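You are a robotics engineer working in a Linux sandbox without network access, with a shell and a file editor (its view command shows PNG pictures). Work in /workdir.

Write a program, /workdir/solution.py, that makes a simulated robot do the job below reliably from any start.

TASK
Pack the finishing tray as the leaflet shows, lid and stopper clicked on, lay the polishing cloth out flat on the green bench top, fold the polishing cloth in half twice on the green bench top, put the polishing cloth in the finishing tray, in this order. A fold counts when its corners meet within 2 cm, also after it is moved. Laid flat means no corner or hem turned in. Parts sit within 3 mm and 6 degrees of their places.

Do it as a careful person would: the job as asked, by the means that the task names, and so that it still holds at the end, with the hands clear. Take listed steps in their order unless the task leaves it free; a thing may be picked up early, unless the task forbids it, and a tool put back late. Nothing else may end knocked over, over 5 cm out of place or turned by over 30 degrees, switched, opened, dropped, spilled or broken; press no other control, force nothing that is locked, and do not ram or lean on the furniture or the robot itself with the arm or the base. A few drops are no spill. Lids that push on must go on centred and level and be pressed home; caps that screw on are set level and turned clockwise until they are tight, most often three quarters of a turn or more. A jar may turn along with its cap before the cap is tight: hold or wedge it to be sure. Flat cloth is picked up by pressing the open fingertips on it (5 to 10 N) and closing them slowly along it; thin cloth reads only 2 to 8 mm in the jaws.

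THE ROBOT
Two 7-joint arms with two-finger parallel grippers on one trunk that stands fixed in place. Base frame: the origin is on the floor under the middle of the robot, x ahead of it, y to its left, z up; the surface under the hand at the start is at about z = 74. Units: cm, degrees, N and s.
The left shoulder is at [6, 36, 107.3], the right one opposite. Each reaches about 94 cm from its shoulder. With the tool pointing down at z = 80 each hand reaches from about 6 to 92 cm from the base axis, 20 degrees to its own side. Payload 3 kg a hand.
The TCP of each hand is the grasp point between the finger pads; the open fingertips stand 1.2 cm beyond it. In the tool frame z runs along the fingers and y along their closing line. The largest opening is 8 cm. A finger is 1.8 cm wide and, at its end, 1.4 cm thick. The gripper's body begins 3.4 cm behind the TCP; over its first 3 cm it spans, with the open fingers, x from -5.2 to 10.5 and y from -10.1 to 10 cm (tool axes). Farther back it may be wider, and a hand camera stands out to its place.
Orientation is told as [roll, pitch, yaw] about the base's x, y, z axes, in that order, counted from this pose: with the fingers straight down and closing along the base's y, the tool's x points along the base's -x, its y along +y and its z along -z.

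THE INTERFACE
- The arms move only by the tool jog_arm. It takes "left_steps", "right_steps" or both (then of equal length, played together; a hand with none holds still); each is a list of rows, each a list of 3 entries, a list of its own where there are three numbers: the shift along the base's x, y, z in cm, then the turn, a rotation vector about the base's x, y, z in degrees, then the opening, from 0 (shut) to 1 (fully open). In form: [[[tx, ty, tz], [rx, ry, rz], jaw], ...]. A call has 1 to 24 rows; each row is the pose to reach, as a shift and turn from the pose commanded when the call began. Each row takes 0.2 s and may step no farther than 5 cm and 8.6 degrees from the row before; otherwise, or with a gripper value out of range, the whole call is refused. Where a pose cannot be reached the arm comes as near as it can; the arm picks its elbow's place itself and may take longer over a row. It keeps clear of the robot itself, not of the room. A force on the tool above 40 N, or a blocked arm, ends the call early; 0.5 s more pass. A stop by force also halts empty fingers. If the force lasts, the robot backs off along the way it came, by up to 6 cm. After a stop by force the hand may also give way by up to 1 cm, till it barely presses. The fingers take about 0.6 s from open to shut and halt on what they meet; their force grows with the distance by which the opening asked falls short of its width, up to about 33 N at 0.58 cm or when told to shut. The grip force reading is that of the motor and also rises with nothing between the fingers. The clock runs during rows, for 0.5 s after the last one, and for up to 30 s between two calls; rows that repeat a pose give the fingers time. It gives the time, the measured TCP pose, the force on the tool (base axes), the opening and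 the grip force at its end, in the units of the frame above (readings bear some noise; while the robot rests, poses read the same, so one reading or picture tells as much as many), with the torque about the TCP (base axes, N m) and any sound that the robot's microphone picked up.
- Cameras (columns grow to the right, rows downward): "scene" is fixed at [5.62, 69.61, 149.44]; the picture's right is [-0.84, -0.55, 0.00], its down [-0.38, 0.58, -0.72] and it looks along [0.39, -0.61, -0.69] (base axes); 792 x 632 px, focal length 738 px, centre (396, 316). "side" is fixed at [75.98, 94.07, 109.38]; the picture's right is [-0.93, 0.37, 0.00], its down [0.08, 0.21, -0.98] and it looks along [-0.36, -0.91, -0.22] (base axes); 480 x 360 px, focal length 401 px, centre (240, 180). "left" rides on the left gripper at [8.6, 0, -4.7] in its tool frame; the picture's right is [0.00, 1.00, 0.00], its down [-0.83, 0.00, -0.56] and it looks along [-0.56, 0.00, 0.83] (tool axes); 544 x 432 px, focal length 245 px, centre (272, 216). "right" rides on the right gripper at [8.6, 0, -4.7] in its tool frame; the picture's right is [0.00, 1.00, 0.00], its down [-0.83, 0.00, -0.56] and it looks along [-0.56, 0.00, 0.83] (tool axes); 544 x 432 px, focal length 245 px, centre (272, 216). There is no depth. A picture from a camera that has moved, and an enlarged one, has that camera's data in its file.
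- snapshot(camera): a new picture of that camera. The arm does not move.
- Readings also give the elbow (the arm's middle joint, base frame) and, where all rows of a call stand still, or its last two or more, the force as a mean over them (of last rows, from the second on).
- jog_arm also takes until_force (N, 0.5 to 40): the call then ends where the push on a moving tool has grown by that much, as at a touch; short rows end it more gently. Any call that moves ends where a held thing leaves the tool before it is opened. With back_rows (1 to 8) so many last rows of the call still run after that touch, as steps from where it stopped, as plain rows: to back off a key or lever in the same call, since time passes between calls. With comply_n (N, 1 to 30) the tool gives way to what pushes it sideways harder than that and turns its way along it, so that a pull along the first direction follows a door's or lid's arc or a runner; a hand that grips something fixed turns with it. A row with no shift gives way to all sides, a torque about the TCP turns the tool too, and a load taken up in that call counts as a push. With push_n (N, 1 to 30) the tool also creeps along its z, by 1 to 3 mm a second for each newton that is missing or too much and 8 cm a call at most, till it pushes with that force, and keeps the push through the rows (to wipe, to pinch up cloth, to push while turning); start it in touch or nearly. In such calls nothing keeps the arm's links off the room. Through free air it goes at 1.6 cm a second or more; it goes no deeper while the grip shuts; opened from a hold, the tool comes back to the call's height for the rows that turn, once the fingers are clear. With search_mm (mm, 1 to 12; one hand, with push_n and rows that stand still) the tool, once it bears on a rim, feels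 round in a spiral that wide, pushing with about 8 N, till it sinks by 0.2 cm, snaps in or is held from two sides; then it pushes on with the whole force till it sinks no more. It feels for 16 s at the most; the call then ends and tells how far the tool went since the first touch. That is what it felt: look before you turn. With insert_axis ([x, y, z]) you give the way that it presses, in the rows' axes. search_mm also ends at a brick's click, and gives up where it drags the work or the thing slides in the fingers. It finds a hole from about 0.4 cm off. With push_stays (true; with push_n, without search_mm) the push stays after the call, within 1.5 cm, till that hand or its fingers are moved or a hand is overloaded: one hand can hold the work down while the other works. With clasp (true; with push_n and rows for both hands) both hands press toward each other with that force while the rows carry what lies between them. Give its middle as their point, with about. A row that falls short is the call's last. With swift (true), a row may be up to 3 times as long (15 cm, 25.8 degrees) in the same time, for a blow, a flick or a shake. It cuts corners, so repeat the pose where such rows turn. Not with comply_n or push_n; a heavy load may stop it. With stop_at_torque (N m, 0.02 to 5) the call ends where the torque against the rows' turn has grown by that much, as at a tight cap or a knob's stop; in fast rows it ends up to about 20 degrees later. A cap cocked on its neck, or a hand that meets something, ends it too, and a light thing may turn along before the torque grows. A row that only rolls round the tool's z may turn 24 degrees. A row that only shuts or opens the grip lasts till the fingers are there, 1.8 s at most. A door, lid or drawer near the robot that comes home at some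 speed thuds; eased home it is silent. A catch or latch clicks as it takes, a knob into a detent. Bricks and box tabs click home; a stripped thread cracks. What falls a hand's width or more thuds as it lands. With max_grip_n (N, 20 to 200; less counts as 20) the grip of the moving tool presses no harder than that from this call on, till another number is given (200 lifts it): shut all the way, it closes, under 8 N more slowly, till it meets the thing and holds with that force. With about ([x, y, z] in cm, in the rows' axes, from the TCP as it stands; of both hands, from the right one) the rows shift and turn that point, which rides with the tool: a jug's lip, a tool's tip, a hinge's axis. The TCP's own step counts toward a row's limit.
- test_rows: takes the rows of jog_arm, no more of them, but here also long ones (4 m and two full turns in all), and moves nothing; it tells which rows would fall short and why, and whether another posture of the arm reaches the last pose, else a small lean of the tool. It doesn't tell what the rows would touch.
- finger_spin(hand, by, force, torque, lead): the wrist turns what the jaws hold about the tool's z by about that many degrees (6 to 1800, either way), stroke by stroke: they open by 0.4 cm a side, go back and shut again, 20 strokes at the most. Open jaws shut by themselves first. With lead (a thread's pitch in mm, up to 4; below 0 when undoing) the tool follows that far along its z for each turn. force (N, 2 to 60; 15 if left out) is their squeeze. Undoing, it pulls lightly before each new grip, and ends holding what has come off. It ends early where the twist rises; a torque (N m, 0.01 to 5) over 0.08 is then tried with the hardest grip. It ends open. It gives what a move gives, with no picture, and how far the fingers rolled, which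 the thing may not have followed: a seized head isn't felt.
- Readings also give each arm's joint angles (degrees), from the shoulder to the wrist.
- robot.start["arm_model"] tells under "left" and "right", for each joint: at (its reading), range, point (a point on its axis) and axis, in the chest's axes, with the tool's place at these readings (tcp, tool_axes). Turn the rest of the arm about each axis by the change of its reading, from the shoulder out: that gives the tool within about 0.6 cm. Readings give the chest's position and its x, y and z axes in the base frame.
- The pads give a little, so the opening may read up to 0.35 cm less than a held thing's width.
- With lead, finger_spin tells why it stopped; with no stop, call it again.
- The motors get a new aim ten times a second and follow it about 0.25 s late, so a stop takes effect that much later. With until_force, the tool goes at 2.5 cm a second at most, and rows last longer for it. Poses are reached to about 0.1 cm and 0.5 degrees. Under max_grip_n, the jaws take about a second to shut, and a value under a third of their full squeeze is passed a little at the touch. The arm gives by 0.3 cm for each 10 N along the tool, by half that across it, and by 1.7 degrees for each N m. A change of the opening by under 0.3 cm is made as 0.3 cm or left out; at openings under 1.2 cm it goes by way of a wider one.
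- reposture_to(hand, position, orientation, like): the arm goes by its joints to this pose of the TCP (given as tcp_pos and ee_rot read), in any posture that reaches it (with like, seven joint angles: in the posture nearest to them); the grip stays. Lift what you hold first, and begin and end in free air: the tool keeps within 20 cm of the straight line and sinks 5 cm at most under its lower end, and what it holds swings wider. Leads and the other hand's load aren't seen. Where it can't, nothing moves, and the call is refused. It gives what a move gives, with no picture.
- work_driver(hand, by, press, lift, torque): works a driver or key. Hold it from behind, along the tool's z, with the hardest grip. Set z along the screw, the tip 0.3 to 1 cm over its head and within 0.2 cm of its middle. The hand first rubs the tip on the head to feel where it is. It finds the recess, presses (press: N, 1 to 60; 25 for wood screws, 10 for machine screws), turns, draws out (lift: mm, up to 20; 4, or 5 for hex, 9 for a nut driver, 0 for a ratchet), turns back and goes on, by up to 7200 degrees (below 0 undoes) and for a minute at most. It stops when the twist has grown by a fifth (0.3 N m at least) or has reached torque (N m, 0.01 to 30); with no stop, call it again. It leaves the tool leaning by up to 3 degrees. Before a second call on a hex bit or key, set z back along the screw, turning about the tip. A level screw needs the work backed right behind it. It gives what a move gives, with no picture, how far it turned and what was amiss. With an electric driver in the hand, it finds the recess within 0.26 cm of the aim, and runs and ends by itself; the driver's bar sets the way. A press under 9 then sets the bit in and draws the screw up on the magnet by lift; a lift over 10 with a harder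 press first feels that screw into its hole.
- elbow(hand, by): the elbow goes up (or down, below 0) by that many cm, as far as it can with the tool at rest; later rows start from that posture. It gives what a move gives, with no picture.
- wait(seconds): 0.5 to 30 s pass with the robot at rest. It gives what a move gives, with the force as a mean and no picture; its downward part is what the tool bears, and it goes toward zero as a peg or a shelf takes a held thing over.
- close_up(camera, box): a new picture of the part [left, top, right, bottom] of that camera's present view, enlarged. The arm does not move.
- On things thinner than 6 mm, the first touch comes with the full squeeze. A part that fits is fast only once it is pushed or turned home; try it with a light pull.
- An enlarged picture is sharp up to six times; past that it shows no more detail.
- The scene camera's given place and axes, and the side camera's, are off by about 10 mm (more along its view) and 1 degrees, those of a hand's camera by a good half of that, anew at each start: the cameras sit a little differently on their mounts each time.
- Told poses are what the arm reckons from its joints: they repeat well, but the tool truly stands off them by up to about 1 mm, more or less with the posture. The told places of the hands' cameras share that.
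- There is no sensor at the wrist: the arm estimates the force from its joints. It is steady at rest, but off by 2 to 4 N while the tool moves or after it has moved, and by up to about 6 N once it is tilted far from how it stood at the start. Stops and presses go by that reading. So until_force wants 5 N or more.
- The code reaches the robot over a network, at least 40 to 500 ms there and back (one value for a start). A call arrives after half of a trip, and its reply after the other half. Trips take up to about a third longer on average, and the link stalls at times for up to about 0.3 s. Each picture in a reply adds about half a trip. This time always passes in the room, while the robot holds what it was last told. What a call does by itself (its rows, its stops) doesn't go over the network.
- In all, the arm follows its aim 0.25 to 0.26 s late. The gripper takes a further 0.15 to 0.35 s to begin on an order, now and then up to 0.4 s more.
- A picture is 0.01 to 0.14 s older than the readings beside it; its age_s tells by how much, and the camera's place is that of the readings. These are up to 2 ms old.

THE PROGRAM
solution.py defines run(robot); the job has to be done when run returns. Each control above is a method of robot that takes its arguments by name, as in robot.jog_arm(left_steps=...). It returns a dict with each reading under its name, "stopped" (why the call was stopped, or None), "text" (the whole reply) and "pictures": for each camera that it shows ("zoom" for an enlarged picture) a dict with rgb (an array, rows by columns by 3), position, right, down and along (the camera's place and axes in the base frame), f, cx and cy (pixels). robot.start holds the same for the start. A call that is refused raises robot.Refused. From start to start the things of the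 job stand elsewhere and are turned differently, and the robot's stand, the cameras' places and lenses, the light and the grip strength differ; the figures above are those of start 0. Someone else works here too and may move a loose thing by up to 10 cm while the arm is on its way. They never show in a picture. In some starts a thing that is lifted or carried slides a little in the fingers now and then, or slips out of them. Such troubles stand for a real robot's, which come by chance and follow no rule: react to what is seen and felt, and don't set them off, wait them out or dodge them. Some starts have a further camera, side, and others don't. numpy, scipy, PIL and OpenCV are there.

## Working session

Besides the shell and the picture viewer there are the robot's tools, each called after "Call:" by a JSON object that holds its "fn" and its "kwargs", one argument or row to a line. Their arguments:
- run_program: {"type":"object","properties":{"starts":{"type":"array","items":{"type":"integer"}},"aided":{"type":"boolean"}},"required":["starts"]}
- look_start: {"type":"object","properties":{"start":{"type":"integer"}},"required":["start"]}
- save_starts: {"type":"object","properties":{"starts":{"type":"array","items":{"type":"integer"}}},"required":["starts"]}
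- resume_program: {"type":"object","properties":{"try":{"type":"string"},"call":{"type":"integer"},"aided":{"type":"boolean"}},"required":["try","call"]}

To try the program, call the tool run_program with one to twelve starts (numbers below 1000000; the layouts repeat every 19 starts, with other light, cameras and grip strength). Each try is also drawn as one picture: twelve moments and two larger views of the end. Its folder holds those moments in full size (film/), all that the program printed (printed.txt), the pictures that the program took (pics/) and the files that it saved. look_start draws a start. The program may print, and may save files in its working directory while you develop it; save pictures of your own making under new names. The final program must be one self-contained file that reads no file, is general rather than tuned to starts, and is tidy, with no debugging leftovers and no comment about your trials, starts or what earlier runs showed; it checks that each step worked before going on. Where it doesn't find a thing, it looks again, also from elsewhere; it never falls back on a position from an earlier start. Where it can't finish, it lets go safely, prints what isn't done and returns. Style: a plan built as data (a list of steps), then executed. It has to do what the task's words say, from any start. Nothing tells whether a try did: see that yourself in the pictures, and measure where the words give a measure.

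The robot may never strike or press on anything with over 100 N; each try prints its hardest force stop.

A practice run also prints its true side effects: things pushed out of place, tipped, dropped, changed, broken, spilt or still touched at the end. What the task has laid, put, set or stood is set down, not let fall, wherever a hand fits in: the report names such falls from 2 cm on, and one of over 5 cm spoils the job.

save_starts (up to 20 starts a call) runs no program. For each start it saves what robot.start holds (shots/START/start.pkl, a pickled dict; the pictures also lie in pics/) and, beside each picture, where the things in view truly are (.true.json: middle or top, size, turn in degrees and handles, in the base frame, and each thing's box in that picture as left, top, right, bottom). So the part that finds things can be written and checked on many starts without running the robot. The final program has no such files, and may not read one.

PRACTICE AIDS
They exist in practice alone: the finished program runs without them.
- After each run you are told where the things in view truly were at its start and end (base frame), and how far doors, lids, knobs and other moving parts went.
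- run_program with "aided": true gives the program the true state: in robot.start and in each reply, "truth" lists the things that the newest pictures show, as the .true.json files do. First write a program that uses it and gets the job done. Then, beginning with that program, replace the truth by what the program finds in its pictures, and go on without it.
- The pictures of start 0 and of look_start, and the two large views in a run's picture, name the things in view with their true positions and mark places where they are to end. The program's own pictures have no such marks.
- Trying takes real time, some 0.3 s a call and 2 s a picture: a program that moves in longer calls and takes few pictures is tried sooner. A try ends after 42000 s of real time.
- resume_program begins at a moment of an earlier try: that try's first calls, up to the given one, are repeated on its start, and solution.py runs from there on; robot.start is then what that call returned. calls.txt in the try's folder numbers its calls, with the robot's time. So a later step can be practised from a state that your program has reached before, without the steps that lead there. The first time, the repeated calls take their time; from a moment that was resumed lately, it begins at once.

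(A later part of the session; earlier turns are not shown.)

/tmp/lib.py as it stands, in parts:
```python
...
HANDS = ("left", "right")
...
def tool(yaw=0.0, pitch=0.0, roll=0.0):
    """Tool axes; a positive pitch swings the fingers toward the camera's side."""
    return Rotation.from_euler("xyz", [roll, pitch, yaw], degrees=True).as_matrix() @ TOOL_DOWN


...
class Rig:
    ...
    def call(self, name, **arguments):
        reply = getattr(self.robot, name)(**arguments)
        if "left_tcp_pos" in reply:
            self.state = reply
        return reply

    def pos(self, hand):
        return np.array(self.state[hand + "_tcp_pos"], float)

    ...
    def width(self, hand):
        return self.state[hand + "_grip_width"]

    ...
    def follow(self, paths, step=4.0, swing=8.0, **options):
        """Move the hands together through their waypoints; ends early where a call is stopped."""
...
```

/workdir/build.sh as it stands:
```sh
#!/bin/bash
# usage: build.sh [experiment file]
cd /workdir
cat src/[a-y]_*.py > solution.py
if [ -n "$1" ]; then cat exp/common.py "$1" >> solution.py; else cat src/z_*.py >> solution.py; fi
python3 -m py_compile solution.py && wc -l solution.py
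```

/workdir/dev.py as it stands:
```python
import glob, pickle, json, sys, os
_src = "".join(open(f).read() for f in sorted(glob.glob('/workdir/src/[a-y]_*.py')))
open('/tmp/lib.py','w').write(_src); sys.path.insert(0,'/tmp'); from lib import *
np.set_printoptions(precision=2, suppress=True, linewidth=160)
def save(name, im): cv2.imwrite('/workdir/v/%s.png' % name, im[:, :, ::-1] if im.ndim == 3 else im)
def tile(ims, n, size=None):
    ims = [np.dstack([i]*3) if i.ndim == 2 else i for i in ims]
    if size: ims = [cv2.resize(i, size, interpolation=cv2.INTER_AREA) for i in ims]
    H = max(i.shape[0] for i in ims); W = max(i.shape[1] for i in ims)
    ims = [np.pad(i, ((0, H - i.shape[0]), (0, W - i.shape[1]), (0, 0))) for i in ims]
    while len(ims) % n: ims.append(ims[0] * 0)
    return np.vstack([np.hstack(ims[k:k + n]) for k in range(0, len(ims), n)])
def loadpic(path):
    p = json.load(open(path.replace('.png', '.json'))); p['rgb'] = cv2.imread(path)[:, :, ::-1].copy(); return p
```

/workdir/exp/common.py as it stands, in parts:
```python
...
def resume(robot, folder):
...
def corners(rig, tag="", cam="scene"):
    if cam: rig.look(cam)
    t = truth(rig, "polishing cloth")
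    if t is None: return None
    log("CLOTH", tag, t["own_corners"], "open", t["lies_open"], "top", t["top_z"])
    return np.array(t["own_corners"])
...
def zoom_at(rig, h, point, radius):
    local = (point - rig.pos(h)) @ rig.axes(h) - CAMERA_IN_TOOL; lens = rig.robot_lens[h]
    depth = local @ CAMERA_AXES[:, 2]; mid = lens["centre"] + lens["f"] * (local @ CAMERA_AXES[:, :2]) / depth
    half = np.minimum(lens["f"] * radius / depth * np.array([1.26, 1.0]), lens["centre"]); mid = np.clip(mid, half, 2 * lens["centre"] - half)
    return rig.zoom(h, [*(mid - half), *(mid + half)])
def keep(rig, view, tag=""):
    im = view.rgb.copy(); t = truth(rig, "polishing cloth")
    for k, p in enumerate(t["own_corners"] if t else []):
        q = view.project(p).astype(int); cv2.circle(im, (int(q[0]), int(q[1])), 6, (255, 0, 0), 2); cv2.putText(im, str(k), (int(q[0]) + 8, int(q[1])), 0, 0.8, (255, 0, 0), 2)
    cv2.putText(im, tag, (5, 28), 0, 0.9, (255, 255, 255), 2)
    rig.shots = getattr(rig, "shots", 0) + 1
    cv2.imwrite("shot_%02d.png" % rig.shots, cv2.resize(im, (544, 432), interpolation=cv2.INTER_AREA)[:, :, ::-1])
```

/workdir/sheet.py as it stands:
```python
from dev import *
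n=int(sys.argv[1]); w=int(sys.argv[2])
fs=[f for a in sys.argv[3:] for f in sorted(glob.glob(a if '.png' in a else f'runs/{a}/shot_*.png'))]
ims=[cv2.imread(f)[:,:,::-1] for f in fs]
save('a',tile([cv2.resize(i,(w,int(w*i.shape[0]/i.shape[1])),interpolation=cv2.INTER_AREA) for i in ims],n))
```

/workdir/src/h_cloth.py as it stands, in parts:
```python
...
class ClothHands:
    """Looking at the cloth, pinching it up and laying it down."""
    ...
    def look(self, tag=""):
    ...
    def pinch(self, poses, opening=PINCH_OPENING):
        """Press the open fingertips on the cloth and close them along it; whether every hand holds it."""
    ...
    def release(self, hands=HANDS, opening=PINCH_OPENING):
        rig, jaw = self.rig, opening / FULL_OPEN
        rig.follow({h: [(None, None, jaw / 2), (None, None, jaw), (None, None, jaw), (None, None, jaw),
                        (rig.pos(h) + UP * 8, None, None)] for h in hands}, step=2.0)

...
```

```bash
cd /workdir; cat src/c_see.py src/d_parts.py
```

```text
# ---------------------------------------------------------------- colours and calibration

def hsv(rgb, blur=0.8):
    """Hue in degrees, saturation and value from 0 to 1."""
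    smooth = cv2.GaussianBlur(rgb.astype(np.float32) / 255, (0, 0), blur)
    return np.moveaxis(cv2.cvtColor(smooth, cv2.COLOR_RGB2HSV), -1, 0)


def is_bench(rgb):
    hue, sat, val = hsv(rgb, 2.0)
    return (hue > 75) & (hue < 190) & (sat > 0.1) & (val > 0.08)


def white_balance(views):
    """Channel gains that give the bench top its own green."""
    seen = np.median(np.concatenate([v.rgb[is_bench(v.rgb)] for v in views]), 0)
    return BENCH_TINT * seen[1] / seen


def colours(view):
    """Masks of the colours that the things of the job have."""
    hue, sat, val = hsv(view.rgb)
    green = (hue > 85) & (hue < 185) & (sat > 0.11) & (val > 0.05)
    level = np.median(val[green]) if green.any() else 0.3
    hue = wrap(hue)
    return {
        "green": green,
        "yellow": (hue > 39) & (hue < 66) & (sat > 0.4),
        "red": (hue > -20) & (hue < 11) & (sat > 0.42),
        "brown": (hue > 8) & (hue < 27) & (sat > 0.45) & (val < 1.5 * level),
        "tan": (hue > 22) & (hue < 41) & (sat > 0.33) & (sat < 0.72),
        "black": ~green & (sat < 0.33) & (val < 0.85 * level),
        "white": ~green & (sat < 0.22) & (val > 0.95 * level),
    }


def bench_texture(view, grid):
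    """The bench's speckle as seen from straight above, and where it is in view."""
    points = grid.points(BENCH_Z)
    seen = cv2.erode(is_bench(view.rgb).astype(np.uint8), np.ones((5, 5), np.uint8))
    seen = view.sample(seen, points) > 0
    grey = np.log(view.sample(view.rgb[..., :2].astype(np.float32).mean(-1), points) + 8)
    weight = seen.astype(np.float32)
    coarse = cv2.GaussianBlur(grey * weight, (0, 0), 8) / (cv2.GaussianBlur(weight, (0, 0), 8) + 1e-4)
    return cv2.GaussianBlur((grey - coarse) * weight, (0, 0), 1.2), seen


def peak(score):
    """The best place in a score image, to a fraction of a cell."""
    r, c = np.unravel_index(np.argmax(score), score.shape)
    if not (0 < r < score.shape[0] - 1 and 0 < c < score.shape[1] - 1):
        return None
    lines = (score[r - 1:r + 2, c], score[r, c - 1:c + 2])
    return np.array([r, c]) + [0.5 * (a - z) / min(a - 2 * m + z, -1e-9) for a, m, z in lines]


def speckle_matches(views, grid, reach, half=24):
    """Pixel pairs (view, pixel, view, pixel) that show the same spot of the bench."""
    maps = [bench_texture(v, grid) for v in views]
    whole = [cv2.erode(seen.astype(np.uint8), np.ones((2 * half + 1,) * 2, np.uint8)) > 0 for _, seen in maps]
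    wide = half + int(reach / grid.cell)
    matches = []
    for i in range(len(views)):
        for j in range(i):
            for r in range(wide, grid.shape[0] - wide, 28):
                for c in range(wide, grid.shape[1] - wide, 28):
                    if not (whole[i][r, c] and whole[j][r, c]):
                        continue
                    score = cv2.matchTemplate(maps[j][0][r - wide:r + wide + 1, c - wide:c + wide + 1],
                                              maps[i][0][r - half:r + half + 1, c - half:c + half + 1],
                                              cv2.TM_CCOEFF_NORMED)
                    best = peak(score) if score.max() > 0.45 else None
                    if best is not None:
                        spots = grid.world([[r, c], np.array([r, c]) + best - (wide - half)], BENCH_Z)
                        matches.append((i, views[i].project(spots[0]), j, views[j].project(spots[1])))
    return matches


def fit_mount(views, centre):
    """The camera's offset on its mount that makes the views agree, the misfit and the match count."""
    grid = Grid(np.array(centre[:2]) - 20, np.array(centre[:2]) + 20, 0.1)
    correction = np.zeros(6)
    for reach, tolerance in ((3.5, 0.3), (1.0, 0.06), (0.5, 0.04)):
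        matches = speckle_matches(views, grid, reach)
        if len(matches) < 20:
            return correction, np.inf, len(matches)
        first, a, second, b = (np.array(column) for column in zip(*matches))

        def misfit(trial):
            gaps = np.zeros((len(matches), 2))
            for k, view in enumerate(views):
                view.correct(trial)
                gaps[first == k] += view.on_plane(a[first == k], BENCH_Z)[:, :2]
                gaps[second == k] -= view.on_plane(b[second == k], BENCH_Z)[:, :2]
            return np.concatenate([gaps.ravel(), 0.05 * trial])

        correction = optimize.least_squares(misfit, correction, loss="cauchy", f_scale=tolerance).x
        error = np.median(np.abs(misfit(correction)))
    return correction, error, len(matches)


# ---------------------------------------------------------------- the kit's parts

def ring(radius, z, centre=(0.0, 0.0)):
    angles = np.linspace(0, 2 * np.pi, 48, endpoint=False)
    return np.column_stack([centre[0] + radius * np.cos(angles), centre[1] + radius * np.sin(angles),
                            np.full(48, float(z))])


def frame(length, width, z, centre=(0.0, 0.0)):
    return np.array([[centre[0] + a * length / 2, centre[1] + b * width / 2, z]
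                     for a, b in ((1, 1), (-1, 1), (-1, -1), (1, -1))], float)


def solid(*loops):
    return np.concatenate(loops)


@dataclass(frozen=True)
class Part:
    """Heights count from the part's foot. Each outline is a point set whose hull shows as an edge."""
    name: str
    height: float
    radius: float
    grip_width: float
    grip_height: float
    outlines: tuple
    patches: tuple
    round: bool = True


TIN = Part("wax tin", 4.0, 2.6, 5.2, 3.9, (ring(2.42, 4.0), solid(ring(2.6, 0), ring(2.6, 4.0))),
           ((("yellow",), 4.0, 0.0, 2.1, 1.0), (("yellow",), 4.0, 2.9, 3.6, -1.0)))
LID = Part("wax tin lid", 1.3, 2.9, 5.8, 1.45, (solid(ring(2.9, 0), ring(2.9, 1.2)),),
           ((("red",), 1.0, 0.0, 2.6, 1.0), (("red",), 1.0, 3.9, 4.6, -1.0)))
BOTTLE = Part("teak oil bottle", 8.2, 1.85, 3.7, 5.4,
              (ring(0.65, 8.2), ring(1.0, 8.2), solid(ring(1.85, 0), ring(1.85, 5.4))),
              ((("brown",), 6.0, 0.0, 1.2, 0.6), (("brown", "white"), 1.0, 0.0, 1.5, 0.2),
               (("brown", "black"), 7.9, 0.0, 0.8, 0.2), (("brown",), 6.0, 3.4, 4.2, -1.0)))
STOPPER = Part("bottle stopper", 2.4, 1.2, 2.4, 2.3, (solid(ring(1.2, 1.2), ring(1.2, 2.3)),),
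               ((("black",), 2.0, 0.0, 1.0, 1.0), (("black",), 2.0, 2.0, 2.8, -1.5)))
BLOCK = Part("cork rubbing block", 3.6, 3.4, 5.6, 3.75,
             (solid(frame(4.0, 5.6, 0), frame(4.0, 5.6, 3.6)),),
             ((("tan",), 3.4, 0.0, 1.9, 0.5), (("tan",), 0.2, 0.0, 1.9, 0.5), (("tan",), 1.8, 4.8, 5.6, -1.0)),
             round=False)
PARTS = (TIN, LID, BOTTLE, STOPPER, BLOCK)

TRAY_SIZE = (30.0, 23.0)
TRAY_HEIGHT = 2.8
BAY_FLOOR = 0.6
POCKET_FLOOR = 1.2
CLOTH_BAY = (-3.5, 0.0)
POCKETS = {TIN.name: (11.1, 7.6), BOTTLE.name: (11.1, -0.2), BLOCK.name: (11.1, -7.6)}
TRAY_OUTLINES = (frame(*TRAY_SIZE, TRAY_HEIGHT), frame(21.4, 21.4, TRAY_HEIGHT, CLOTH_BAY),
                 ring(2.72, TRAY_HEIGHT, POCKETS[TIN.name]), ring(1.97, TRAY_HEIGHT, POCKETS[BOTTLE.name]),
                 frame(5.8, 4.2, TRAY_HEIGHT, POCKETS[BLOCK.name]))


@dataclass
class Place:
    """Where a thing stands: the middle of its foot and its turn."""
    foot: np.ndarray
    yaw: float = 0.0
    score: float = 0.0

    def point(self, xy, z=0.0):
        return self.foot + turn(UP, self.yaw) @ at(xy, z)


class Edges:
    """Scores how well outlines fall on the edges of a picture."""

    def __init__(self, view, blur):
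        self.view = view
        smooth = np.log(cv2.GaussianBlur(view.rgb.astype(np.float32), (0, 0), blur) + 20)
        self.slopes = [cv2.Sobel(smooth, cv2.CV_32F, *order, scale=blur / 8) for order in ((1, 0), (0, 1))]

    def trace(self, outlines, foot, axes, spacing=0.25):
        """Points along the outlines, and the picture's normals at them."""
        points, normals = [], []
        for outline in outlines:
            world = foot + outline @ axes.T
            hull = world[cv2.convexHull(self.view.project(world).astype(np.float32), returnPoints=False).ravel()]
            hull = np.vstack([hull, hull[:1]])
            run = np.r_[0, np.cumsum(np.linalg.norm(np.diff(hull, axis=0), axis=1))]
            stops = np.arange(spacing / 2, run[-1], spacing)
            along = np.column_stack([np.interp(stops, run, hull[:, k]) for k in range(3)])
            pixels = self.view.project(along)
            tangent = np.roll(pixels, -1, 0) - np.roll(pixels, 1, 0)
            points.append(along)
            normals.append(tangent[:, ::-1] * [1, -1] / (np.linalg.norm(tangent, axis=1, keepdims=True) + 1e-9))
        return np.concatenate(points), np.concatenate(normals)

    def score(self, points, normals):
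        gx, gy = (self.view.sample(slope, points) for slope in self.slopes)
        across = gx * normals[:, :1] + gy * normals[:, 1:]
        return np.sqrt(np.linalg.norm(across, axis=-1)).mean(-1)


def fit_outlines(view, outlines, foot, axes, reach, spin=0.0, free=np.eye(3)[:2]):
    """Shift (along the free directions) and spin (about the thing's z) the outlines onto their edges."""
    per_cm = view.f / max((foot - view.pos) @ view.axes[:, 2], 1.0)
    size = max(np.linalg.norm(outline[:, :2], axis=1).max() for outline in outlines)
    cell, turned = reach / 7, 0.0
    while True:
        edges = Edges(view, max(0.9, 0.6 * cell * per_cm))
        steps = np.stack(np.meshgrid(*[np.arange(-7, 8) * cell] * 2), -1).reshape(-1, 2) @ free
        notch = np.degrees(1.5 * cell / size)
        best = (-1.0,)
        for angle in np.arange(-np.ceil(spin / notch), np.ceil(spin / notch) + 1) * notch:
            points, normals = edges.trace(outlines, foot, axes @ turn(UP, turned + angle))
            scores = edges.score(points + steps[:, None], normals)
            best = max(best, (scores.max(), angle, int(scores.argmax())))
        foot, turned = foot + steps[best[2]], turned + best[1]
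        if cell < 0.02:
            return foot, turned, best[0]
        cell, spin = cell / 3.5, min(spin, 1.5 * notch)


def refine(view, outlines, guess, reach, spin=0.0):
    foot, turned, score = fit_outlines(view, outlines, guess.foot, turn(UP, guess.yaw), reach, spin)
    return Place(foot, guess.yaw + turned, score)


def clear_of_fingers(view):
    """The part of a hand camera's picture that the fingers cannot cover."""
    rows = (np.arange(view.rgb.shape[0]) - view.centre[1]) / view.f
    return np.repeat((rows < 0.27)[:, None], view.rgb.shape[1], 1)


def likeness(part, views, grid, base=BENCH_Z):
    """For each cell, how much the views look as if the part stood there (about 0 to 1)."""
    total, count = np.zeros(grid.shape), np.zeros(grid.shape)
    for view in views:
        masks, score = colours(view), np.zeros(grid.shape)
        seen = np.ones(grid.shape, bool)
        for names, z, inner, outer, weight in part.patches:
            span = np.arange(-np.ceil(outer / grid.cell), np.ceil(outer / grid.cell) + 1) * grid.cell
            radius = np.hypot(*np.meshgrid(span, span))
            kernel = ((radius >= inner) & (radius <= outer)).astype(np.float32)
            points = grid.points(base + z)
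            layer = view.sample(np.any([masks[n] for n in names], 0).astype(np.float32), points)
            score += weight * cv2.filter2D(layer, -1, kernel / kernel.sum())
            if weight > 0:
                visible = view.sample(clear_of_fingers(view).astype(np.float32), points)
                seen &= cv2.filter2D(visible, -1, kernel / kernel.sum()) > 0.95
        total += score * seen
        count += seen
    return total / np.maximum(count, 1)


def spot(part, views, grid, allowed, base=BENCH_Z):
    """The part's rough place among the allowed cells, or None."""
    score = ndimage.gaussian_filter(likeness(part, views, grid, base), 0.25 / grid.cell) * allowed
    cell = np.unravel_index(np.argmax(score), score.shape)
    return Place(grid.world(cell, base), 0.0, score[cell]) if score[cell] > 0.5 else None


def largest(mask):
    labels, count = ndimage.label(mask)
    return labels == 1 + np.argmax(np.bincount(labels.ravel())[1:]) if count else mask


def vote(views, grid, name, z):
    """The share of the views that see this colour at each cell."""
    points = grid.points(z)
    seen = [view.sample(clear_of_fingers(view).astype(np.float32), points) for view in views]
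    hits = [view.sample(colours(view)[name].astype(np.float32), points) for view in views]
    return sum(h * s for h, s in zip(hits, seen)) / np.maximum(sum(seen), 0.5)


def find_tray(views, grid):
    wood = vote(views, grid, "tan", BENCH_Z + TRAY_HEIGHT) > 0.4
    disc = np.ones((int(6 / grid.cell),) * 2, bool)
    wood = ndimage.binary_fill_holes(ndimage.binary_closing(wood, np.ones((3, 3))))
    labels, count = ndimage.label(ndimage.binary_opening(wood, disc))
    best = None
    for label in range(1, count + 1):
        centre, size, angle = cv2.minAreaRect(grid.world(np.argwhere(labels == label)).astype(np.float32))
        if np.abs(np.sort(size)[::-1] - TRAY_SIZE).max() > 4.5:
            continue
        yaw = wrap(angle + (90 if size[1] > size[0] else 0), 180)
        for view in views:
            for flip in (0, 180):
                place = refine(view, TRAY_OUTLINES, Place(at(centre, BENCH_Z), yaw + flip), 2.0, 3.0)
                best = place if best is None or place.score > best.score else best
    return best


def find_bench(views, grid):
    """The lowest and highest x and y of the green top."""
    green = ndimage.binary_opening(vote(views, grid, "green", BENCH_Z) > 0.3, np.ones((5, 5)))
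    cells = grid.world(np.argwhere(largest(green)))
    return np.percentile(cells, 0.1, 0), np.percentile(cells, 99.9, 0)


def find_leaflet(views, grid, bench):
    """The two ends of the line on which the leaflet's face stands on the bench."""
    xy = grid.points(BENCH_Z)[..., :2]
    on_bench = np.all((xy > bench[0] + 3) & (xy < bench[1] - 2), -1)
    paper = largest(ndimage.binary_opening((vote(views, grid, "white", BENCH_Z) > 0.5) & on_bench))
    columns = np.flatnonzero(paper.any(0))
    if len(columns) * grid.cell < 20:
        return None
    front = grid.world(np.column_stack([paper.argmax(0)[columns], columns]))
    line = optimize.least_squares(lambda p: np.polyval(p, front[:, 1]) - front[:, 0],
                                  [0.0, np.median(front[:, 0])], loss="cauchy", f_scale=0.3).x
    ys = front[np.abs(np.polyval(line, front[:, 1]) - front[:, 0]) < 1.0, 1]
    return np.array([[np.polyval(line, y), y] for y in (ys.min(), ys.max())])
```

```bash
cd /workdir; cat src/e_bench.py src/f_pack.py
```

```text
# ---------------------------------------------------------------- the workplace

LEAFLET_RISE = np.array([13.4, 0.0, 26.5])
HEAP_HEIGHT = 7.5


def clearance(points, position, axes, opening):
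    """The gap between the hand, with its fingers this far apart, and the points."""
    local = (points - position) @ axes
    local[:, 1] = np.abs(local[:, 1])
    half = opening / 2
    boxes = (((-1.0, half, -1.0), (1.0, half + 1.5, TIP)), ((-1.1, half, -3.4), (1.1, half + 2.7, -1.0)),
             ((-3.6, 0, -11.0), (3.6, 10.3, -3.4)), ((-5.4, 0, -10.0), (10.8, 3.0, -3.4)),
             ((-6.5, 0, -28.0), (6.5, 6.5, -9.0)))
    return min(np.linalg.norm(np.maximum(0, np.maximum(low - local, local - high)), axis=1).min()
               for low, high in map(np.array, boxes))


def hand_points(position, axes):
    """Points on the hand and wrist, for the other hand to keep clear of."""
    body = [[x, y, z] for x in (-3.6, 3.6) for y in np.linspace(-10.3, 10.3, 7) for z in (-3.4, -7, -11)]
    camera = [[x, y, z] for x in (-5.4, 7, 10.8) for y in (-3, 3) for z in (-3.4, -10)]
    wrist = [ring(6.5, z)[::6] for z in (-12, -20, -28)]
    return position + np.vstack([body, camera, *wrist]) @ axes.T


def body_points(part, place):
    """Points on the part's surface, to keep clear of."""
    if part.round:
        layers = [ring(1.2 if part is BOTTLE and z > 6.5 else part.radius, z)[::2]
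                  for z in np.arange(part.height, 0, -0.7)]
    else:
        layers = [[[x, y, z] for x in np.linspace(-2, 2, 5) for y in np.linspace(-2.8, 2.8, 7)]
                  for z in np.arange(part.height, 0, -0.9)]
    return place.foot + np.concatenate(layers) @ turn(UP, place.yaw).T


def eye_pose(point, yaw, pitch):
    """The tool pose that puts the hand's camera at this point."""
    axes = tool(yaw, pitch)
    return np.asarray(point, float) - axes @ CAMERA_IN_TOOL, axes


class Workplace:
    """What is known of the bench and the things on it, and moves that keep clear of them."""

    def __init__(self, rig):
        self.rig = rig
        self.grid = Grid((10, -80), (105, 68), 0.25)
        self.bench = self.leaflet = self.tray = None
        self.places = {}
        self.heap = np.zeros((0, 3))

    def fixtures(self):
        """Points on the leaflet, the wall behind the bench and the tray's rim."""
        across = np.linspace(at(self.leaflet[0], BENCH_Z), at(self.leaflet[1], BENCH_Z), 30)
        leaflet = across + np.linspace(0, 1, 22)[:, None, None] * LEAFLET_RISE
        wall = [[self.bench[1][0], y, z] for y in np.arange(-60, 70, 3.0) for z in np.arange(75, 135, 3.0)]
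        rim = [self.tray.point((x, y), TRAY_HEIGHT) for x in np.linspace(-15, 15, 31)
               for y in np.linspace(-11.5, 11.5, 24) if x > 6.9 or x < -14 or abs(y) > 10.6]
        return np.vstack([leaflet.reshape(-1, 3), wall, rim])

    def obstacles(self, but=()):
        parts = [body_points(p, self.places[p.name]) for p in PARTS if p.name in self.places and p not in but]
        return np.vstack([self.fixtures(), self.heap, *parts])

    def open_bench(self, xy, margin=0.0):
        """Whether these points are on the green top, off the tray and not under the leaflet."""
        xy = np.asarray(xy, float)[..., :2]
        inside = np.all((xy > self.bench[0] + margin) & (xy < self.bench[1] - margin), -1)
        local = (xy - self.tray.foot[:2]) @ turn(UP, self.tray.yaw)[:2, :2]
        on_tray = np.all(np.abs(local) < np.array(TRAY_SIZE) / 2 + margin, -1)
        face = np.interp(xy[..., 1], self.leaflet[:, 1], self.leaflet[:, 0])
        behind = ((xy[..., 0] > face - margin) & (xy[..., 1] > self.leaflet[0, 1] - margin)
                  & (xy[..., 1] < self.leaflet[1, 1] + margin))
        return inside & ~on_tray & ~behind

    def travel(self, hand, position, axes, jaw=None, height=None, **options):
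        """Go up, across and down, at a height that clears the leaflet."""
        rig = self.rig
        start, first = rig.pos(hand), rig.axes(hand)
        ends = yaw_of(hand, first), yaw_of(hand, axes)
        midway = turn(UP, (ends[1] - ends[0]) / 2) @ first
        height = max(start[2], position[2]) if height is None else height
        fixtures = self.fixtures()
        poses = [(start + share * (position - start), turn(UP, share * (ends[1] - ends[0])) @ first)
                 for share in np.linspace(0.1, 0.9, 9)]
        while height < 112 and min(clearance(fixtures, at(p, height), a, FULL_OPEN) for p, a in poses) < 1.0:
            height += 2.0
        path = [(at(start, height), None, None)] if abs(height - start[2]) > 0.3 else []
        if abs(ends[1] - ends[0]) > 120:
            path.append((at((start + position) / 2, height), midway, jaw))
        path.append((at(position, height), axes, jaw))
        if abs(height - position[2]) > 0.01:
            path.append((position, axes, jaw))
        if "left the tool" in (rig.follow({hand: path}, **options)["stopped"] or ""):
            raise Slipped(f"the {hand} hand lost its load")
        if np.linalg.norm(rig.pos(hand) - position) > 1.5:
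            self.recover(hand, position, axes)

    def recover(self, hand, position, axes):
        """Reach a pose in free air by way of the joints after the straight way fell short."""
        rig = self.rig
        rig.move(hand, at(rig.pos(hand), max(rig.pos(hand)[2], 100.0)))
        above = at(position, max(position[2], 100.0))
        orientation = Rotation.from_matrix(axes @ TOOL_DOWN).as_euler("xyz", degrees=True)
        try:
            rig.call("reposture_to", hand=hand, position=above.tolist(), orientation=orientation.tolist())
        except rig.robot.Refused as refusal:
            raise Trouble(f"the {hand} hand cannot reach {np.round(position)}") from refusal
        rig.move(hand, position, axes)
        if np.linalg.norm(rig.pos(hand) - position) > 1.5:
            raise Trouble(f"the {hand} hand cannot reach {np.round(position)}")

    def park(self, hand):
        """Put the hand up and out of the other one's way."""
        rest = np.array([38.0, 58.0 * SIDE[hand], 116.0])
        if np.linalg.norm(self.rig.pos(hand) - rest) > 2:
            self.travel(hand, rest, tool(), height=max(self.rig.pos(hand)[2], 102.0))

    def overview(self):
        """Pictures of the whole bench from both hands."""
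        rig, views = self.rig, []
        rig.follow({h: [(at(rig.pos(h), max(rig.pos(h)[2], 104.0)), None, None)] for h in HANDS})
        for x, pitch in ((52.0, -5.0), (46.0, 28.0)):
            rig.follow({h: [(np.array([x, 27.0 * SIDE[h], 112.0]), tool(0, pitch), 1.0)] for h in HANDS})
            views += [rig.look(h) for h in HANDS]
        return views

    def map_fixtures(self, views):
        self.bench = find_bench(views, self.grid)
        self.leaflet = find_leaflet(views, self.grid, self.bench)
        self.tray = find_tray(views, self.grid)
        if self.leaflet is None or self.tray is None:
            raise Trouble("the tray or the leaflet is not in sight")

    def map_things(self, views, parts):
        """Note where these parts and the cloth lie on the open bench."""
        allowed = self.open_bench(self.grid.points(BENCH_Z), 0.5)
        yellow = (vote(views, self.grid, "yellow", BENCH_Z + 2) > 0.4) & allowed
        cloth = largest(ndimage.binary_opening(yellow, np.ones((5, 5))))
        cells = self.grid.world(np.argwhere(cloth[::4, ::4]) * 4, BENCH_Z)
        depth = ndimage.distance_transform_edt(cloth)[::4, ::4][cloth[::4, ::4]] * self.grid.cell
        tops = np.minimum(3.5 + 1.5 * depth, HEAP_HEIGHT)
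        self.heap = np.vstack([cells + np.outer(tops * share, UP) for share in (0.3, 0.65, 1.0)])
        allowed &= ~ndimage.binary_erosion(cloth, iterations=8)
        for part in parts:
            place = spot(part, views, self.grid, allowed)
            if place is None:
                self.places.pop(part.name, None)
            else:
                self.places[part.name] = place

    def calibrate(self):
        """Find each hand camera's true seat from views of the bench's speckle."""
        rig = self.rig
        x = float(np.clip(self.leaflet[:, 0].min() - 20, 40, 50))
        low = self.tray.foot[1] + 16
        centres = {"left": np.array([x, low + 44]), "right": np.array([x, low])}
        views = {h: [] for h in HANDS}
        for shift, z, yaw, pitch in (((2, 0), 104, 0, 25), ((2, -8), 87, 0, 0), ((2, 8), 87, 0, 0),
                                     ((0, 6), 89, -75, 10), ((2, 0), 88, 0, 30), ((0, -6), 89, 75, 10)):
            rig.follow({h: [(at(centres[h] + shift, z), tool(yaw, pitch), 1.0)] for h in HANDS})
            for h in HANDS:
                views[h].append(rig.look(h))
        rig.follow({h: [(at(centres[h], 100), tool(), 1.0)] for h in HANDS})
        for h in HANDS:
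            correction, misfit, _ = fit_mount(views[h], centres[h])
            if misfit > 0.1 or np.abs(correction).max() > 3.0:
                raise Trouble(f"the {h} camera's views of the bench do not agree")
            rig.correction[h] = correction

    def survey(self):
        rig = self.rig
        rig.gain = {}
        views = self.overview()
        rig.gain = {h: white_balance(views[k::2]) for k, h in enumerate(HANDS)}
        for view, hand in zip(views, HANDS * 2):
            view.rgb = np.clip(view.rgb * rig.gain[hand], 0, 255).astype(np.uint8)
        self.map_fixtures(views)
        self.calibrate()
        views = self.overview()
        self.map_fixtures(views)
        self.map_things(views, PARTS)


# ---------------------------------------------------------------- packing the tray

HOVER = 9.0
STAND_OFF = 4.0


class Packer:
    """Moves the kit's parts from the bench into the tray."""

    def __init__(self, site):
        self.site, self.rig = site, site.rig
        self.packed = []
        self.held = None

    def loose(self):
        return [part for part in PARTS if part not in self.packed]

    def close_look(self, hand, point, radius):
        """An enlarged picture of what lies round this point."""
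        axes = self.rig.axes(hand)
        local = (point - self.rig.pos(hand)) @ axes - CAMERA_IN_TOOL
        lens = self.rig.robot_lens[hand]
        depth = local @ CAMERA_AXES[:, 2]
        middle = lens["centre"] + lens["f"] * (local @ CAMERA_AXES[:, :2]) / depth
        half = np.minimum(lens["f"] * radius / depth * np.array([1.26, 1.0]), lens["centre"])
        middle = np.clip(middle, half, 2 * lens["centre"] - half)
        return self.rig.zoom(hand, [*(middle - half), *(middle + half)])

    def hover_pose(self, top, axes):
        """A pose from which the camera sees this point well, clear of the fingers and what they hold."""
        return at(top[:2] - STAND_OFF * unit(axes[:2, 0]), max(top[2] + HOVER, 85.5)), axes

    def grasps(self, hand, part, place, obstacles):
        """Possible grasps as (cost, position, axes), best first."""
        ahead = bearing(place.foot - SHOULDER[hand])
        yaws = ahead + np.arange(-170, 171, 10) if part.round else place.yaw + np.array([0, 180])
        found = []
        for pitch in (0, 15, -15, 30, -30) if hand == "left" else (0,):
            for yaw in yaws:
                axes = tool(yaw, pitch)
                position = place.foot + UP * (part.grip_height + np.sin(np.radians(abs(pitch))))
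                hover = self.hover_pose(place.foot + UP * part.height, axes)
                if not (reachable(hand, position, axes) and reachable(hand, *hover)):
                    continue
                gap = min(clearance(obstacles, position, axes, part.grip_width + 2.0),
                          clearance(obstacles, *hover, FULL_OPEN))
                if gap > 0.2:
                    cost = abs(wrap(yaw - 0.7 * ahead)) / 60 + abs(pitch) / 10 + 3 * max(0, 2.0 - gap)
                    found.append((cost, position, axes))
        return sorted(found, key=lambda grasp: grasp[0])

    def measure(self, hand, part, guess):
        """The part's exact place from the hand's present pose, or None if it is not near the guess."""
        view = self.close_look(hand, guess.foot + UP * part.height / 2, part.radius + 4.5)
        grid = Grid(guess.foot[:2] - 8, guess.foot[:2] + 8, 0.15)
        near = np.linalg.norm(grid.points(0)[..., :2] - guess.foot[:2], axis=-1) < 2.5
        rough = spot(part, [view], grid, near, guess.foot[2])
        if rough is None:
            return None
        place = refine(view, part.outlines, rough, 0.9, 0.0 if part.round else 90.0)
        return place if place.score > 0.16 else None

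    def find(self, part):
        """Look over the whole bench again."""
        self.site.map_things(self.site.overview(), self.loose())
        if part.name not in self.site.places:
            raise Trouble(f"the {part.name} is not in sight")

    def choose_hand(self, part):
        place, obstacles = self.site.places[part.name], self.site.obstacles([part])
        right, left = (self.grasps(h, part, place, obstacles) for h in ("right", "left"))
        if right and (not left or right[0][0] < left[0][0] + 3):
            return "right"
        if left:
            return "left"
        raise Trouble(f"no hand fits round the {part.name}")

    def pick(self, hand, part):
        """Take the part from where it was last seen; False if it was not there or was missed."""
        rig, site = self.rig, self.site
        site.park(OTHER[hand])
        opening = min(1.0, (part.grip_width + 2.0) / FULL_OPEN)
        for _ in range(3):
            guess = site.places[part.name]
            options = self.grasps(hand, part, guess, site.obstacles([part]))
            if not options:
                return False
            axes = options[0][2]
            site.travel(hand, *self.hover_pose(guess.foot + UP * part.height, axes), jaw=opening)
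            place = self.measure(hand, part, guess)
            if place is None:
                return False
            site.places[part.name] = place
            if part.round or abs(wrap(place.yaw - guess.yaw, 180)) < 10:
                break
        if not part.round:
            axes = turn(UP, wrap(place.yaw - yaw_of(hand, axes), 180)) @ axes
        position = place.foot + UP * (part.grip_height + np.linalg.norm(axes[:2, 2]))
        above = place.foot + UP * (part.height + TIP + 1.5)
        rig.follow({hand: [(at(position, rig.pos(hand)[2]), axes, None), (above, None, None)]}, step=3.0)
        if self.measure_drift(hand, part, place):
            rig.move(hand, above + UP * HOVER)
            return False
        if rig.move(hand, position, axes, step=0.5, until_force=9.0)["stopped"]:
            rig.move(hand, above + UP * HOVER)
            return False
        rig.follow({hand: [(None, None, (part.grip_width + 0.3) / FULL_OPEN), (None, None, 0.0)]})
        if abs(rig.width(hand) - part.grip_width + 0.1) > 0.45:
            rig.move(hand, jaw=opening)
            rig.move(hand, above + UP * HOVER)
            return False
        axes = rig.axes(hand)
        offset = (place.foot - rig.pos(hand)) @ axes
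        offset[1] = 0.0
        self.held = (offset, axes.T @ turn(UP, yaw_of(hand, axes)))
        del site.places[part.name]
        self.close_look(hand, rig.pos(hand), 5.0)
        return True

    def measure_drift(self, hand, part, place):
        """Whether the part has left its place since it was measured."""
        view = self.close_look(hand, place.foot + UP * part.height / 2, part.radius + 3.0)
        again = refine(view, part.outlines, place, 0.7)
        return again.score < 0.13 or np.linalg.norm(again.foot - place.foot) > 0.45

    def tool_pose(self, foot, yaw):
        """The tool pose that stands the held part here."""
        axes = turn(UP, yaw) @ self.held[1].T
        return foot - axes @ self.held[0], axes

    def carry(self, hand, part, position, axes):
        """Carry the held part there, no higher than the things on the way need."""
        rig, site = self.rig, self.site
        start, points = rig.pos(hand), site.obstacles()
        way = position[:2] - start[:2]
        share = np.clip((points[:, :2] - start[:2]) @ way / max(way @ way, 1e-6), 0, 1)
        aside = np.linalg.norm(points[:, :2] - start[:2] - share[:, None] * way, axis=1)
        low = points[:, 2] < BENCH_Z + 11
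        hang = -(rig.axes(hand) @ self.held[0])[2]
        height = max(points[low & (aside < part.radius + 4.0), 2].max(initial=BENCH_Z + 1) + 1.5 + hang,
                     points[low & (aside < 12.5), 2].max(initial=BENCH_Z) - 1.5)
        site.travel(hand, position, axes, height=height, step=3.0)
        if abs(rig.width(hand) - part.grip_width + 0.1) > 0.6:
            raise Slipped(f"the {part.name} left the fingers")

    def touch_down(self, hand, position, axes, force=6.0):
        """Lower the hand gently to this pose or to the first touch; how far above the pose it ended."""
        self.rig.move(hand, position - UP * 0.3, axes, step=0.3, until_force=force)
        return self.rig.pos(hand)[2] - position[2]

    def let_go(self, hand, part, rise=HOVER):
        rig = self.rig
        rig.move(hand, jaw=(part.grip_width + 1.4) / FULL_OPEN)
        rig.move(hand, rig.pos(hand) + UP * rise, step=2.0)
        self.held = None

    def relay(self, part):
        """With the left hand, set the held part down on a free spot within the right hand's reach."""
        site = self.site
        points = site.obstacles()
        wish = np.array([min(site.leaflet[:, 0].min() - 17, 48.0), max(site.tray.foot[1] + 30, -4.0)])
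        spots = [wish + (dx, dy) for dx in np.arange(-10, 11, 2.0) for dy in np.arange(-10, 21, 2.0)]
        spots = [xy for xy in spots if site.open_bench(xy, 6.0)]
        room = np.array([np.linalg.norm(points[:, :2] - xy, axis=1).min() for xy in spots])
        xy = spots[np.argmin(np.linalg.norm(spots - wish, axis=1) + 6 * np.maximum(0, 12.5 - room))]
        yaw = -20.0 if part.round or twist("left", self.rig.pos("left"), self.rig.axes("left")) > -110 else -160.0
        position, axes = self.tool_pose(at(xy, BENCH_Z), yaw)
        self.carry("left", part, position + UP * 1.5, axes)
        self.touch_down("left", position, axes)
        self.let_go("left", part)
        site.places[part.name] = Place(at(xy, BENCH_Z), yaw)

    def fetch(self, part):
        """Get the part into the right hand."""
        for _ in range(7):
            if part.name not in self.site.places:
                self.find(part)
            hand = self.choose_hand(part)
            if not self.pick(hand, part):
                self.find(part)
            elif hand == "left":
                self.relay(part)
            else:
                return
        raise Trouble(f"the {part.name} could not be picked up")

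    def measure_tray(self):
        tray = refine(self.rig.look("right"), TRAY_OUTLINES[1:], self.site.tray, 0.8, 1.0)
        if tray.score < 0.12:
            raise Trouble("the tray is not where it was")
        self.site.tray = tray

    def seat(self, part):
        """Stand the part in its pocket."""
        rig, site = self.rig, self.site
        self.fetch(part)
        yaw = site.tray.yaw + (0.0 if part.round else 90.0)
        rim = site.tray.point(POCKETS[part.name], TRAY_HEIGHT)
        self.carry("right", part, *self.hover_pose(rim, self.tool_pose(rim, yaw)[1]))
        self.measure_tray()
        self.close_look("right", rig.pos("right"), 5.0)
        yaw = site.tray.yaw + (0.0 if part.round else 90.0)
        foot = site.tray.point(POCKETS[part.name], POCKET_FLOOR)
        position, axes = self.tool_pose(foot, yaw)
        self.line_up(position + UP * (TRAY_HEIGHT - POCKET_FLOOR + 0.6), axes)
        if self.touch_down("right", position, axes) > 0.6:
            self.feel_in(12.0)
        short = rig.pos("right")[2] - position[2]
        self.let_go("right", part)
        site.places[part.name] = Place(foot, yaw)
        self.packed.append(part)
        log(part.name, "short", round(short, 2))

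    def line_up(self, position, axes):
        rig = self.rig
        rig.follow({"right": [(at(position, rig.pos("right")[2]), axes, None), (position, None, None)]}, step=2.0)
        for _ in range(2):
            if np.linalg.norm((rig.pos("right") - position)[:2]) > 0.04:
                rig.move("right", position, axes)

    def feel_in(self, force):
        still = [[[0, 0, 0], [0, 0, 0], self.rig.jaw["right"]]] * 4
        return self.rig.call("jog_arm", right_steps=still, push_n=force, search_mm=5, insert_axis=[0, 0, -1])

    def cap(self, part, base, rise):
        """Click the part on to the base that stands in the tray; its foot ends this far up the base."""
        rig, site = self.rig, self.site
        self.fetch(part)
        guess = site.places[base.name]
        top = guess.foot + UP * base.height
        self.carry("right", part, *self.hover_pose(top, self.tool_pose(top, site.tray.yaw)[1]))
        place = refine(self.close_look("right", top, base.radius + 2.5), base.outlines, guess, 0.5)
        self.close_look("right", rig.pos("right"), 5.0)
        log(base.name, place, guess)
        foot = place.foot + UP * rise
        position, axes = self.tool_pose(foot, site.tray.yaw)
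        self.line_up(position + UP * (base.height - rise + 0.6), axes)
        self.touch_down("right", position, axes)
        self.feel_in(28.0)
        log(part.name, "short", round(rig.pos("right")[2] - position[2], 2))
        self.let_go("right", part, 4.0)
        site.places[part.name] = Place(foot)
        self.packed.append(part)
```

Call:
{"fn": "run_program", "kwargs": {
  "starts": []
}}

```text
refused: 1 to 12 whole numbers below 1000000
```

View /workdir/start0/pics/000_scene.png

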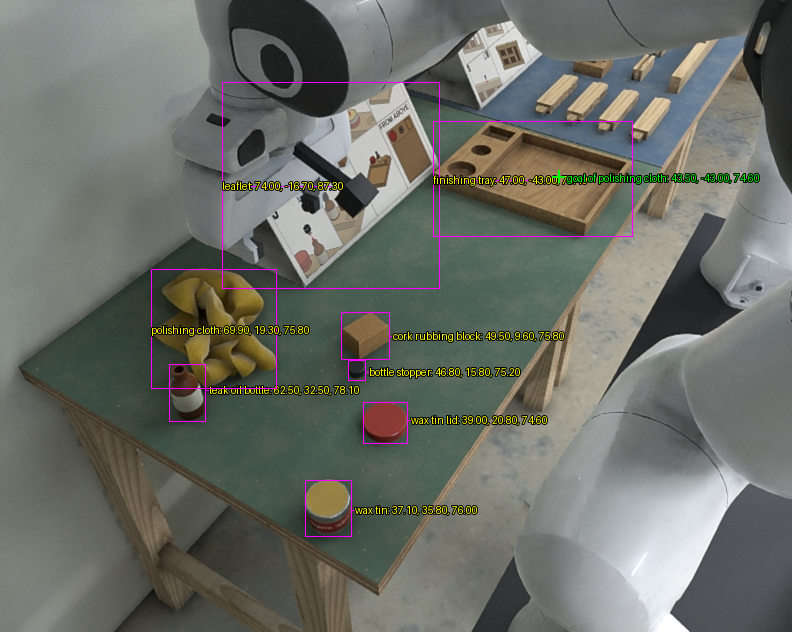

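Call:
{"fn": "resume_program", "kwargs": {
  "try": "014_start0",
  "call": 292,
  "aided": true
}}

```text
start 0: the program ran to its end; ended at 577 s after 18 calls; force stops 0; side effects: none; picture: runs/017_start0/film.png
truly, at the start (base frame, cm): wax tin middle [37.1, 35.8, 76.0], turned -122.0 degrees; teak oil bottle middle [62.5, 32.5, 78.1], turned 125.0 degrees; cork rubbing block middle [49.5, 9.6, 75.8], turned -16.0 degrees; wax tin lid middle [39.0, 20.8, 74.6], turned 173.0 degrees; bottle stopper middle [46.8, 15.8, 75.2], turned 102.0 degrees; polishing cloth middle [69.9, 19.3, 75.8], its own corners [[64.9, 27.5, 74.2], [57.7, 20.6, 74.1], [79.7, 15.6, 74.1], [72.0, 25.3, 74.1]], 27% lying open; green bench top top [58.5, -10.0, 74.0], turned -90.0 degrees; finishing tray top [43.5, -43.0, 74.6], turned -90.0 degrees; leaflet middle [74.0, -16.7, 87.3], turned -91.0 degrees; finishing tray middle [47.0, -43.0, 75.4], turned -90.0 degrees
truly, at the end (base frame, cm): wax tin middle [58.2, -36.0, 77.2], turned -143.0 degrees; teak oil bottle middle [58.2, -43.7, 79.3], turned 150.0 degrees; cork rubbing block middle [58.0, -51.2, 77.0], turned 88.0 degrees; wax tin lid middle [58.2, -36.0, 79.1], turned 152.0 degrees; bottle stopper middle [58.2, -43.7, 83.5], turned -1.0 degrees; polishing cloth middle [50.9, -2.1, 74.4], its own corners [[54.9, -17.9, 74.5], [32.6, 4.5, 74.1], [62.6, 15.0, 74.1], [59.8, -16.3, 75.6]], 62% lying open; green bench top top [58.5, -10.0, 74.0], turned -90.0 degrees; finishing tray top [43.5, -43.1, 74.6], turned -91.0 degrees; leaflet middle [74.0, -16.7, 87.3], turned -91.0 degrees; finishing tray middle [47.0, -43.2, 75.4], turned -91.0 degrees
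1 False [0.0, 0.2]
```

```bash
cd /workdir; cat runs/017_start0/log.txt | cut -c1-250; python3 sheet.py 2 544 017_start0
```

```text
CLOTH  [[31.2, -16.5, 74.1], [31.3, 16.8, 74.1], [62.6, 16.4, 74.1], [62.2, -13.9, 75.6]] open 0.94 top 75.6
#3  t=550 (2s) l [31.48, 14.4, 84.98] [0, 0, 0] w3.16 F[0.5, 0.5, 0.3] e-5 r [31.37, -14.22, 85.06] [0, 0, 0] w3.24 F[0.5, -0.6, 0.0] e-2  
#4  t=551 (1s) l [31.55, 14.51, 76.47] [0, 0, 0] w3.16 F[-0.9, -0.2, 1.5] e8 r [31.47, -14.15, 76.45] [0, 0, 0] w3.24 F[0.2, 0.9, 0.8] e2  
#5  t=553 (3s) l [31.59, 14.49, 75.35] [0, 0, 0] w3.16 F[-0.9, 0.7, 1.6] e8 stopped in row 7 (left hand): the force  
#6  t=558 (11s) l [31.57, 14.49, 75.33] [0, 0, 0] w0.00 F[-1.3, 1.0, 8.1] e8  
#7  t=560 (4s) r [31.48, -14.12, 75.37] [0, 0, 0] w3.24 F[-0.6, 0.2, 0.3] e2 stopped in row 7 (right hand): the force 
#8  t=566 (17s) r [31.5, -14.15, 75.34] [0, 0, 0] w0.20 F[-0.4, -0.1, 6.1] e2  
#9  t=567 (3s) l [31.6, 14.51, 78.39] [0, 0, 0] w0.00 F[0.7, 0.1, -0.6] e7 r [31.48, -14.14, 78.16] [0, 0, 0] w0.20 F[-0.6, -1.0, -0.2] e3  
CLOTH held [[30.7, -14.2, 76.9], [30.2, 15.7, 74.1], [62.8, 14.8, 74.5], [59.1, -16.2, 75.6]] open 0.91 top 79.1
#12  t=570 (8s) l [43.85, 14.51, 84.56] [0, 0, 0] w0.00 F[-0.2, -0.1, -1.1] e6 r [43.9, -14.27, 84.69] [0, 0, 0] w0.20 F[-0.7, -0.4, 0.3] e2  
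#13  t=573 (8s) l [53.93, 14.47, 75.95] [0, 0, 0] w0.00 F[-0.1, -0.7, 0.2] e10 r [53.96, -14.26, 76.07] [0, 0, 0] w0.20 F[-1.7, 1.1, 1.9] e4  
CLOTH end [[53.2, -14.3, 74.7], [32.6, 4.5, 74.1], [62.6, 15.0, 74.1], [59.8, -16.3, 75.6]] open 0.62 top 76.8
#15  t=575 (6s) l [53.94, 14.55, 83.87] [0, 0, 0] w3.20 F[-0.4, 0.2, -0.3] e9 r [53.93, -14.24, 84.08] [0, 0, 0] w3.20 F[0.2, 0.8, 0.0] e3  
#16  t=577 (1s) l [46.08, 12.5, 86.01] [0, 0, 0] w8.00 F[1.1, 0.5, -0.9] e6 r [46.09, -12.45, 86.0] [0, 0, 0] w8.00 F[1.7, 0.0, 1.3] e2  
CLOTH rel [[54.9, -17.9, 74.5], [32.6, 4.5, 74.1], [62.6, 15.0, 74.1], [59.8, -16.3, 75.6]] open 0.62 top 76.5
```

View /workdir/v/a.png

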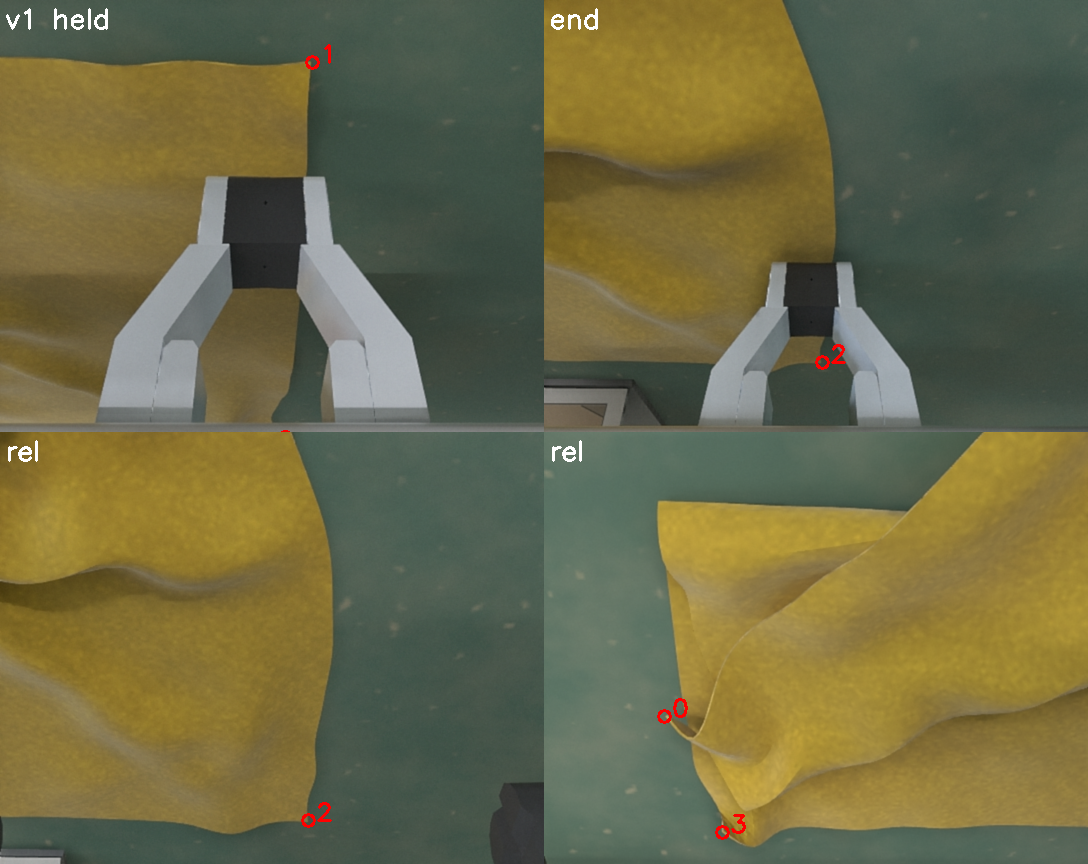

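```bash
cd /workdir; cat > exp/c8.py <<'EOF'
def top(rig, ch, tag):
    ch.look(tag)
def run(robot):
    rig, site = resume(robot, "006_start0")
    ch = ClothHands(site); ch.where = np.array([47., 0])
    C = corners(rig, cam="right")[:, :2]
    xm = 47.85; w = 7.0
    poses = {"left": (np.array([xm, 16.6 - 1.4, 75.3]), tool(-90)), "right": (np.array([xm, -16.5 + 1.4, 75.3]), tool(90))}
    print(ch.pinch(poses, w), [rig.width(h) for h in HANDS]); corners(rig, "held", "side")
    keep(rig, zoom_at(rig, "left", rig.pos("left"), 6), "held")
    P = {h: poses[h][0] for h in HANDS}
    rig.follow({h: [(P[h] + [-7, 0, 17], None, None)] for h in HANDS}, step=1.5)
    rig.call("wait", seconds=1.0); corners(rig, "hang", "side")
    keep(rig, rig.look("side"), "hang")
    prof = [(-5, 13), (-1, 9), (4, 4.5), (9, 1.5), (11, 0.8)]
    rig.follow({h: [(P[h] + [s, 0, z], None, None) for s, z in prof] for h in HANDS}, step=1.5)
    corners(rig, "end", "side")
    keep(rig, zoom_at(rig, "left", rig.pos("left"), 8), "end")
    ch.release(opening=4.0)
    ch.look("fold1")
EOF
./build.sh exp/c8.py
```

```text
1425 solution.py
```

Call:
{"fn": "resume_program", "kwargs": {
  "try": "014_start0",
  "call": 292,
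  "aided": true
}}

```text
start 0: the program ran to its end; ended at 588 s after 26 calls; force stops 1, the hardest at 40 N; side effects: none; picture: runs/018_start0/film.png
truly, at the start (base frame, cm): wax tin middle [37.1, 35.8, 76.0], turned -122.0 degrees; teak oil bottle middle [62.5, 32.5, 78.1], turned 125.0 degrees; cork rubbing block middle [49.5, 9.6, 75.8], turned -16.0 degrees; wax tin lid middle [39.0, 20.8, 74.6], turned 173.0 degrees; bottle stopper middle [46.8, 15.8, 75.2], turned 102.0 degrees; polishing cloth middle [69.9, 19.3, 75.8], its own corners [[64.9, 27.5, 74.2], [57.7, 20.6, 74.1], [79.7, 15.6, 74.1], [72.0, 25.3, 74.1]], 27% lying open; green bench top top [58.5, -10.0, 74.0], turned -90.0 degrees; finishing tray top [43.5, -43.0, 74.6], turned -90.0 degrees; leaflet middle [74.0, -16.7, 87.3], turned -91.0 degrees; finishing tray middle [47.0, -43.0, 75.4], turned -90.0 degrees
truly, at the end (base frame, cm): wax tin middle [58.2, -36.0, 77.2], turned -143.0 degrees; teak oil bottle middle [58.2, -43.7, 79.3], turned 150.0 degrees; cork rubbing block middle [58.0, -51.2, 77.0], turned 88.0 degrees; wax tin lid middle [58.2, -36.0, 79.1], turned 152.0 degrees; bottle stopper middle [58.2, -43.7, 83.5], turned -1.0 degrees; polishing cloth middle [53.4, 1.0, 74.2], its own corners [[43.7, -14.8, 74.1], [46.3, 18.2, 74.1], [46.2, 16.8, 74.1], [48.7, -14.1, 74.0]], 51% lying open; green bench top top [58.5, -10.0, 74.0], turned -90.0 degrees; finishing tray top [43.5, -43.1, 74.6], turned -91.0 degrees
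True [0.24, 0.2]
```

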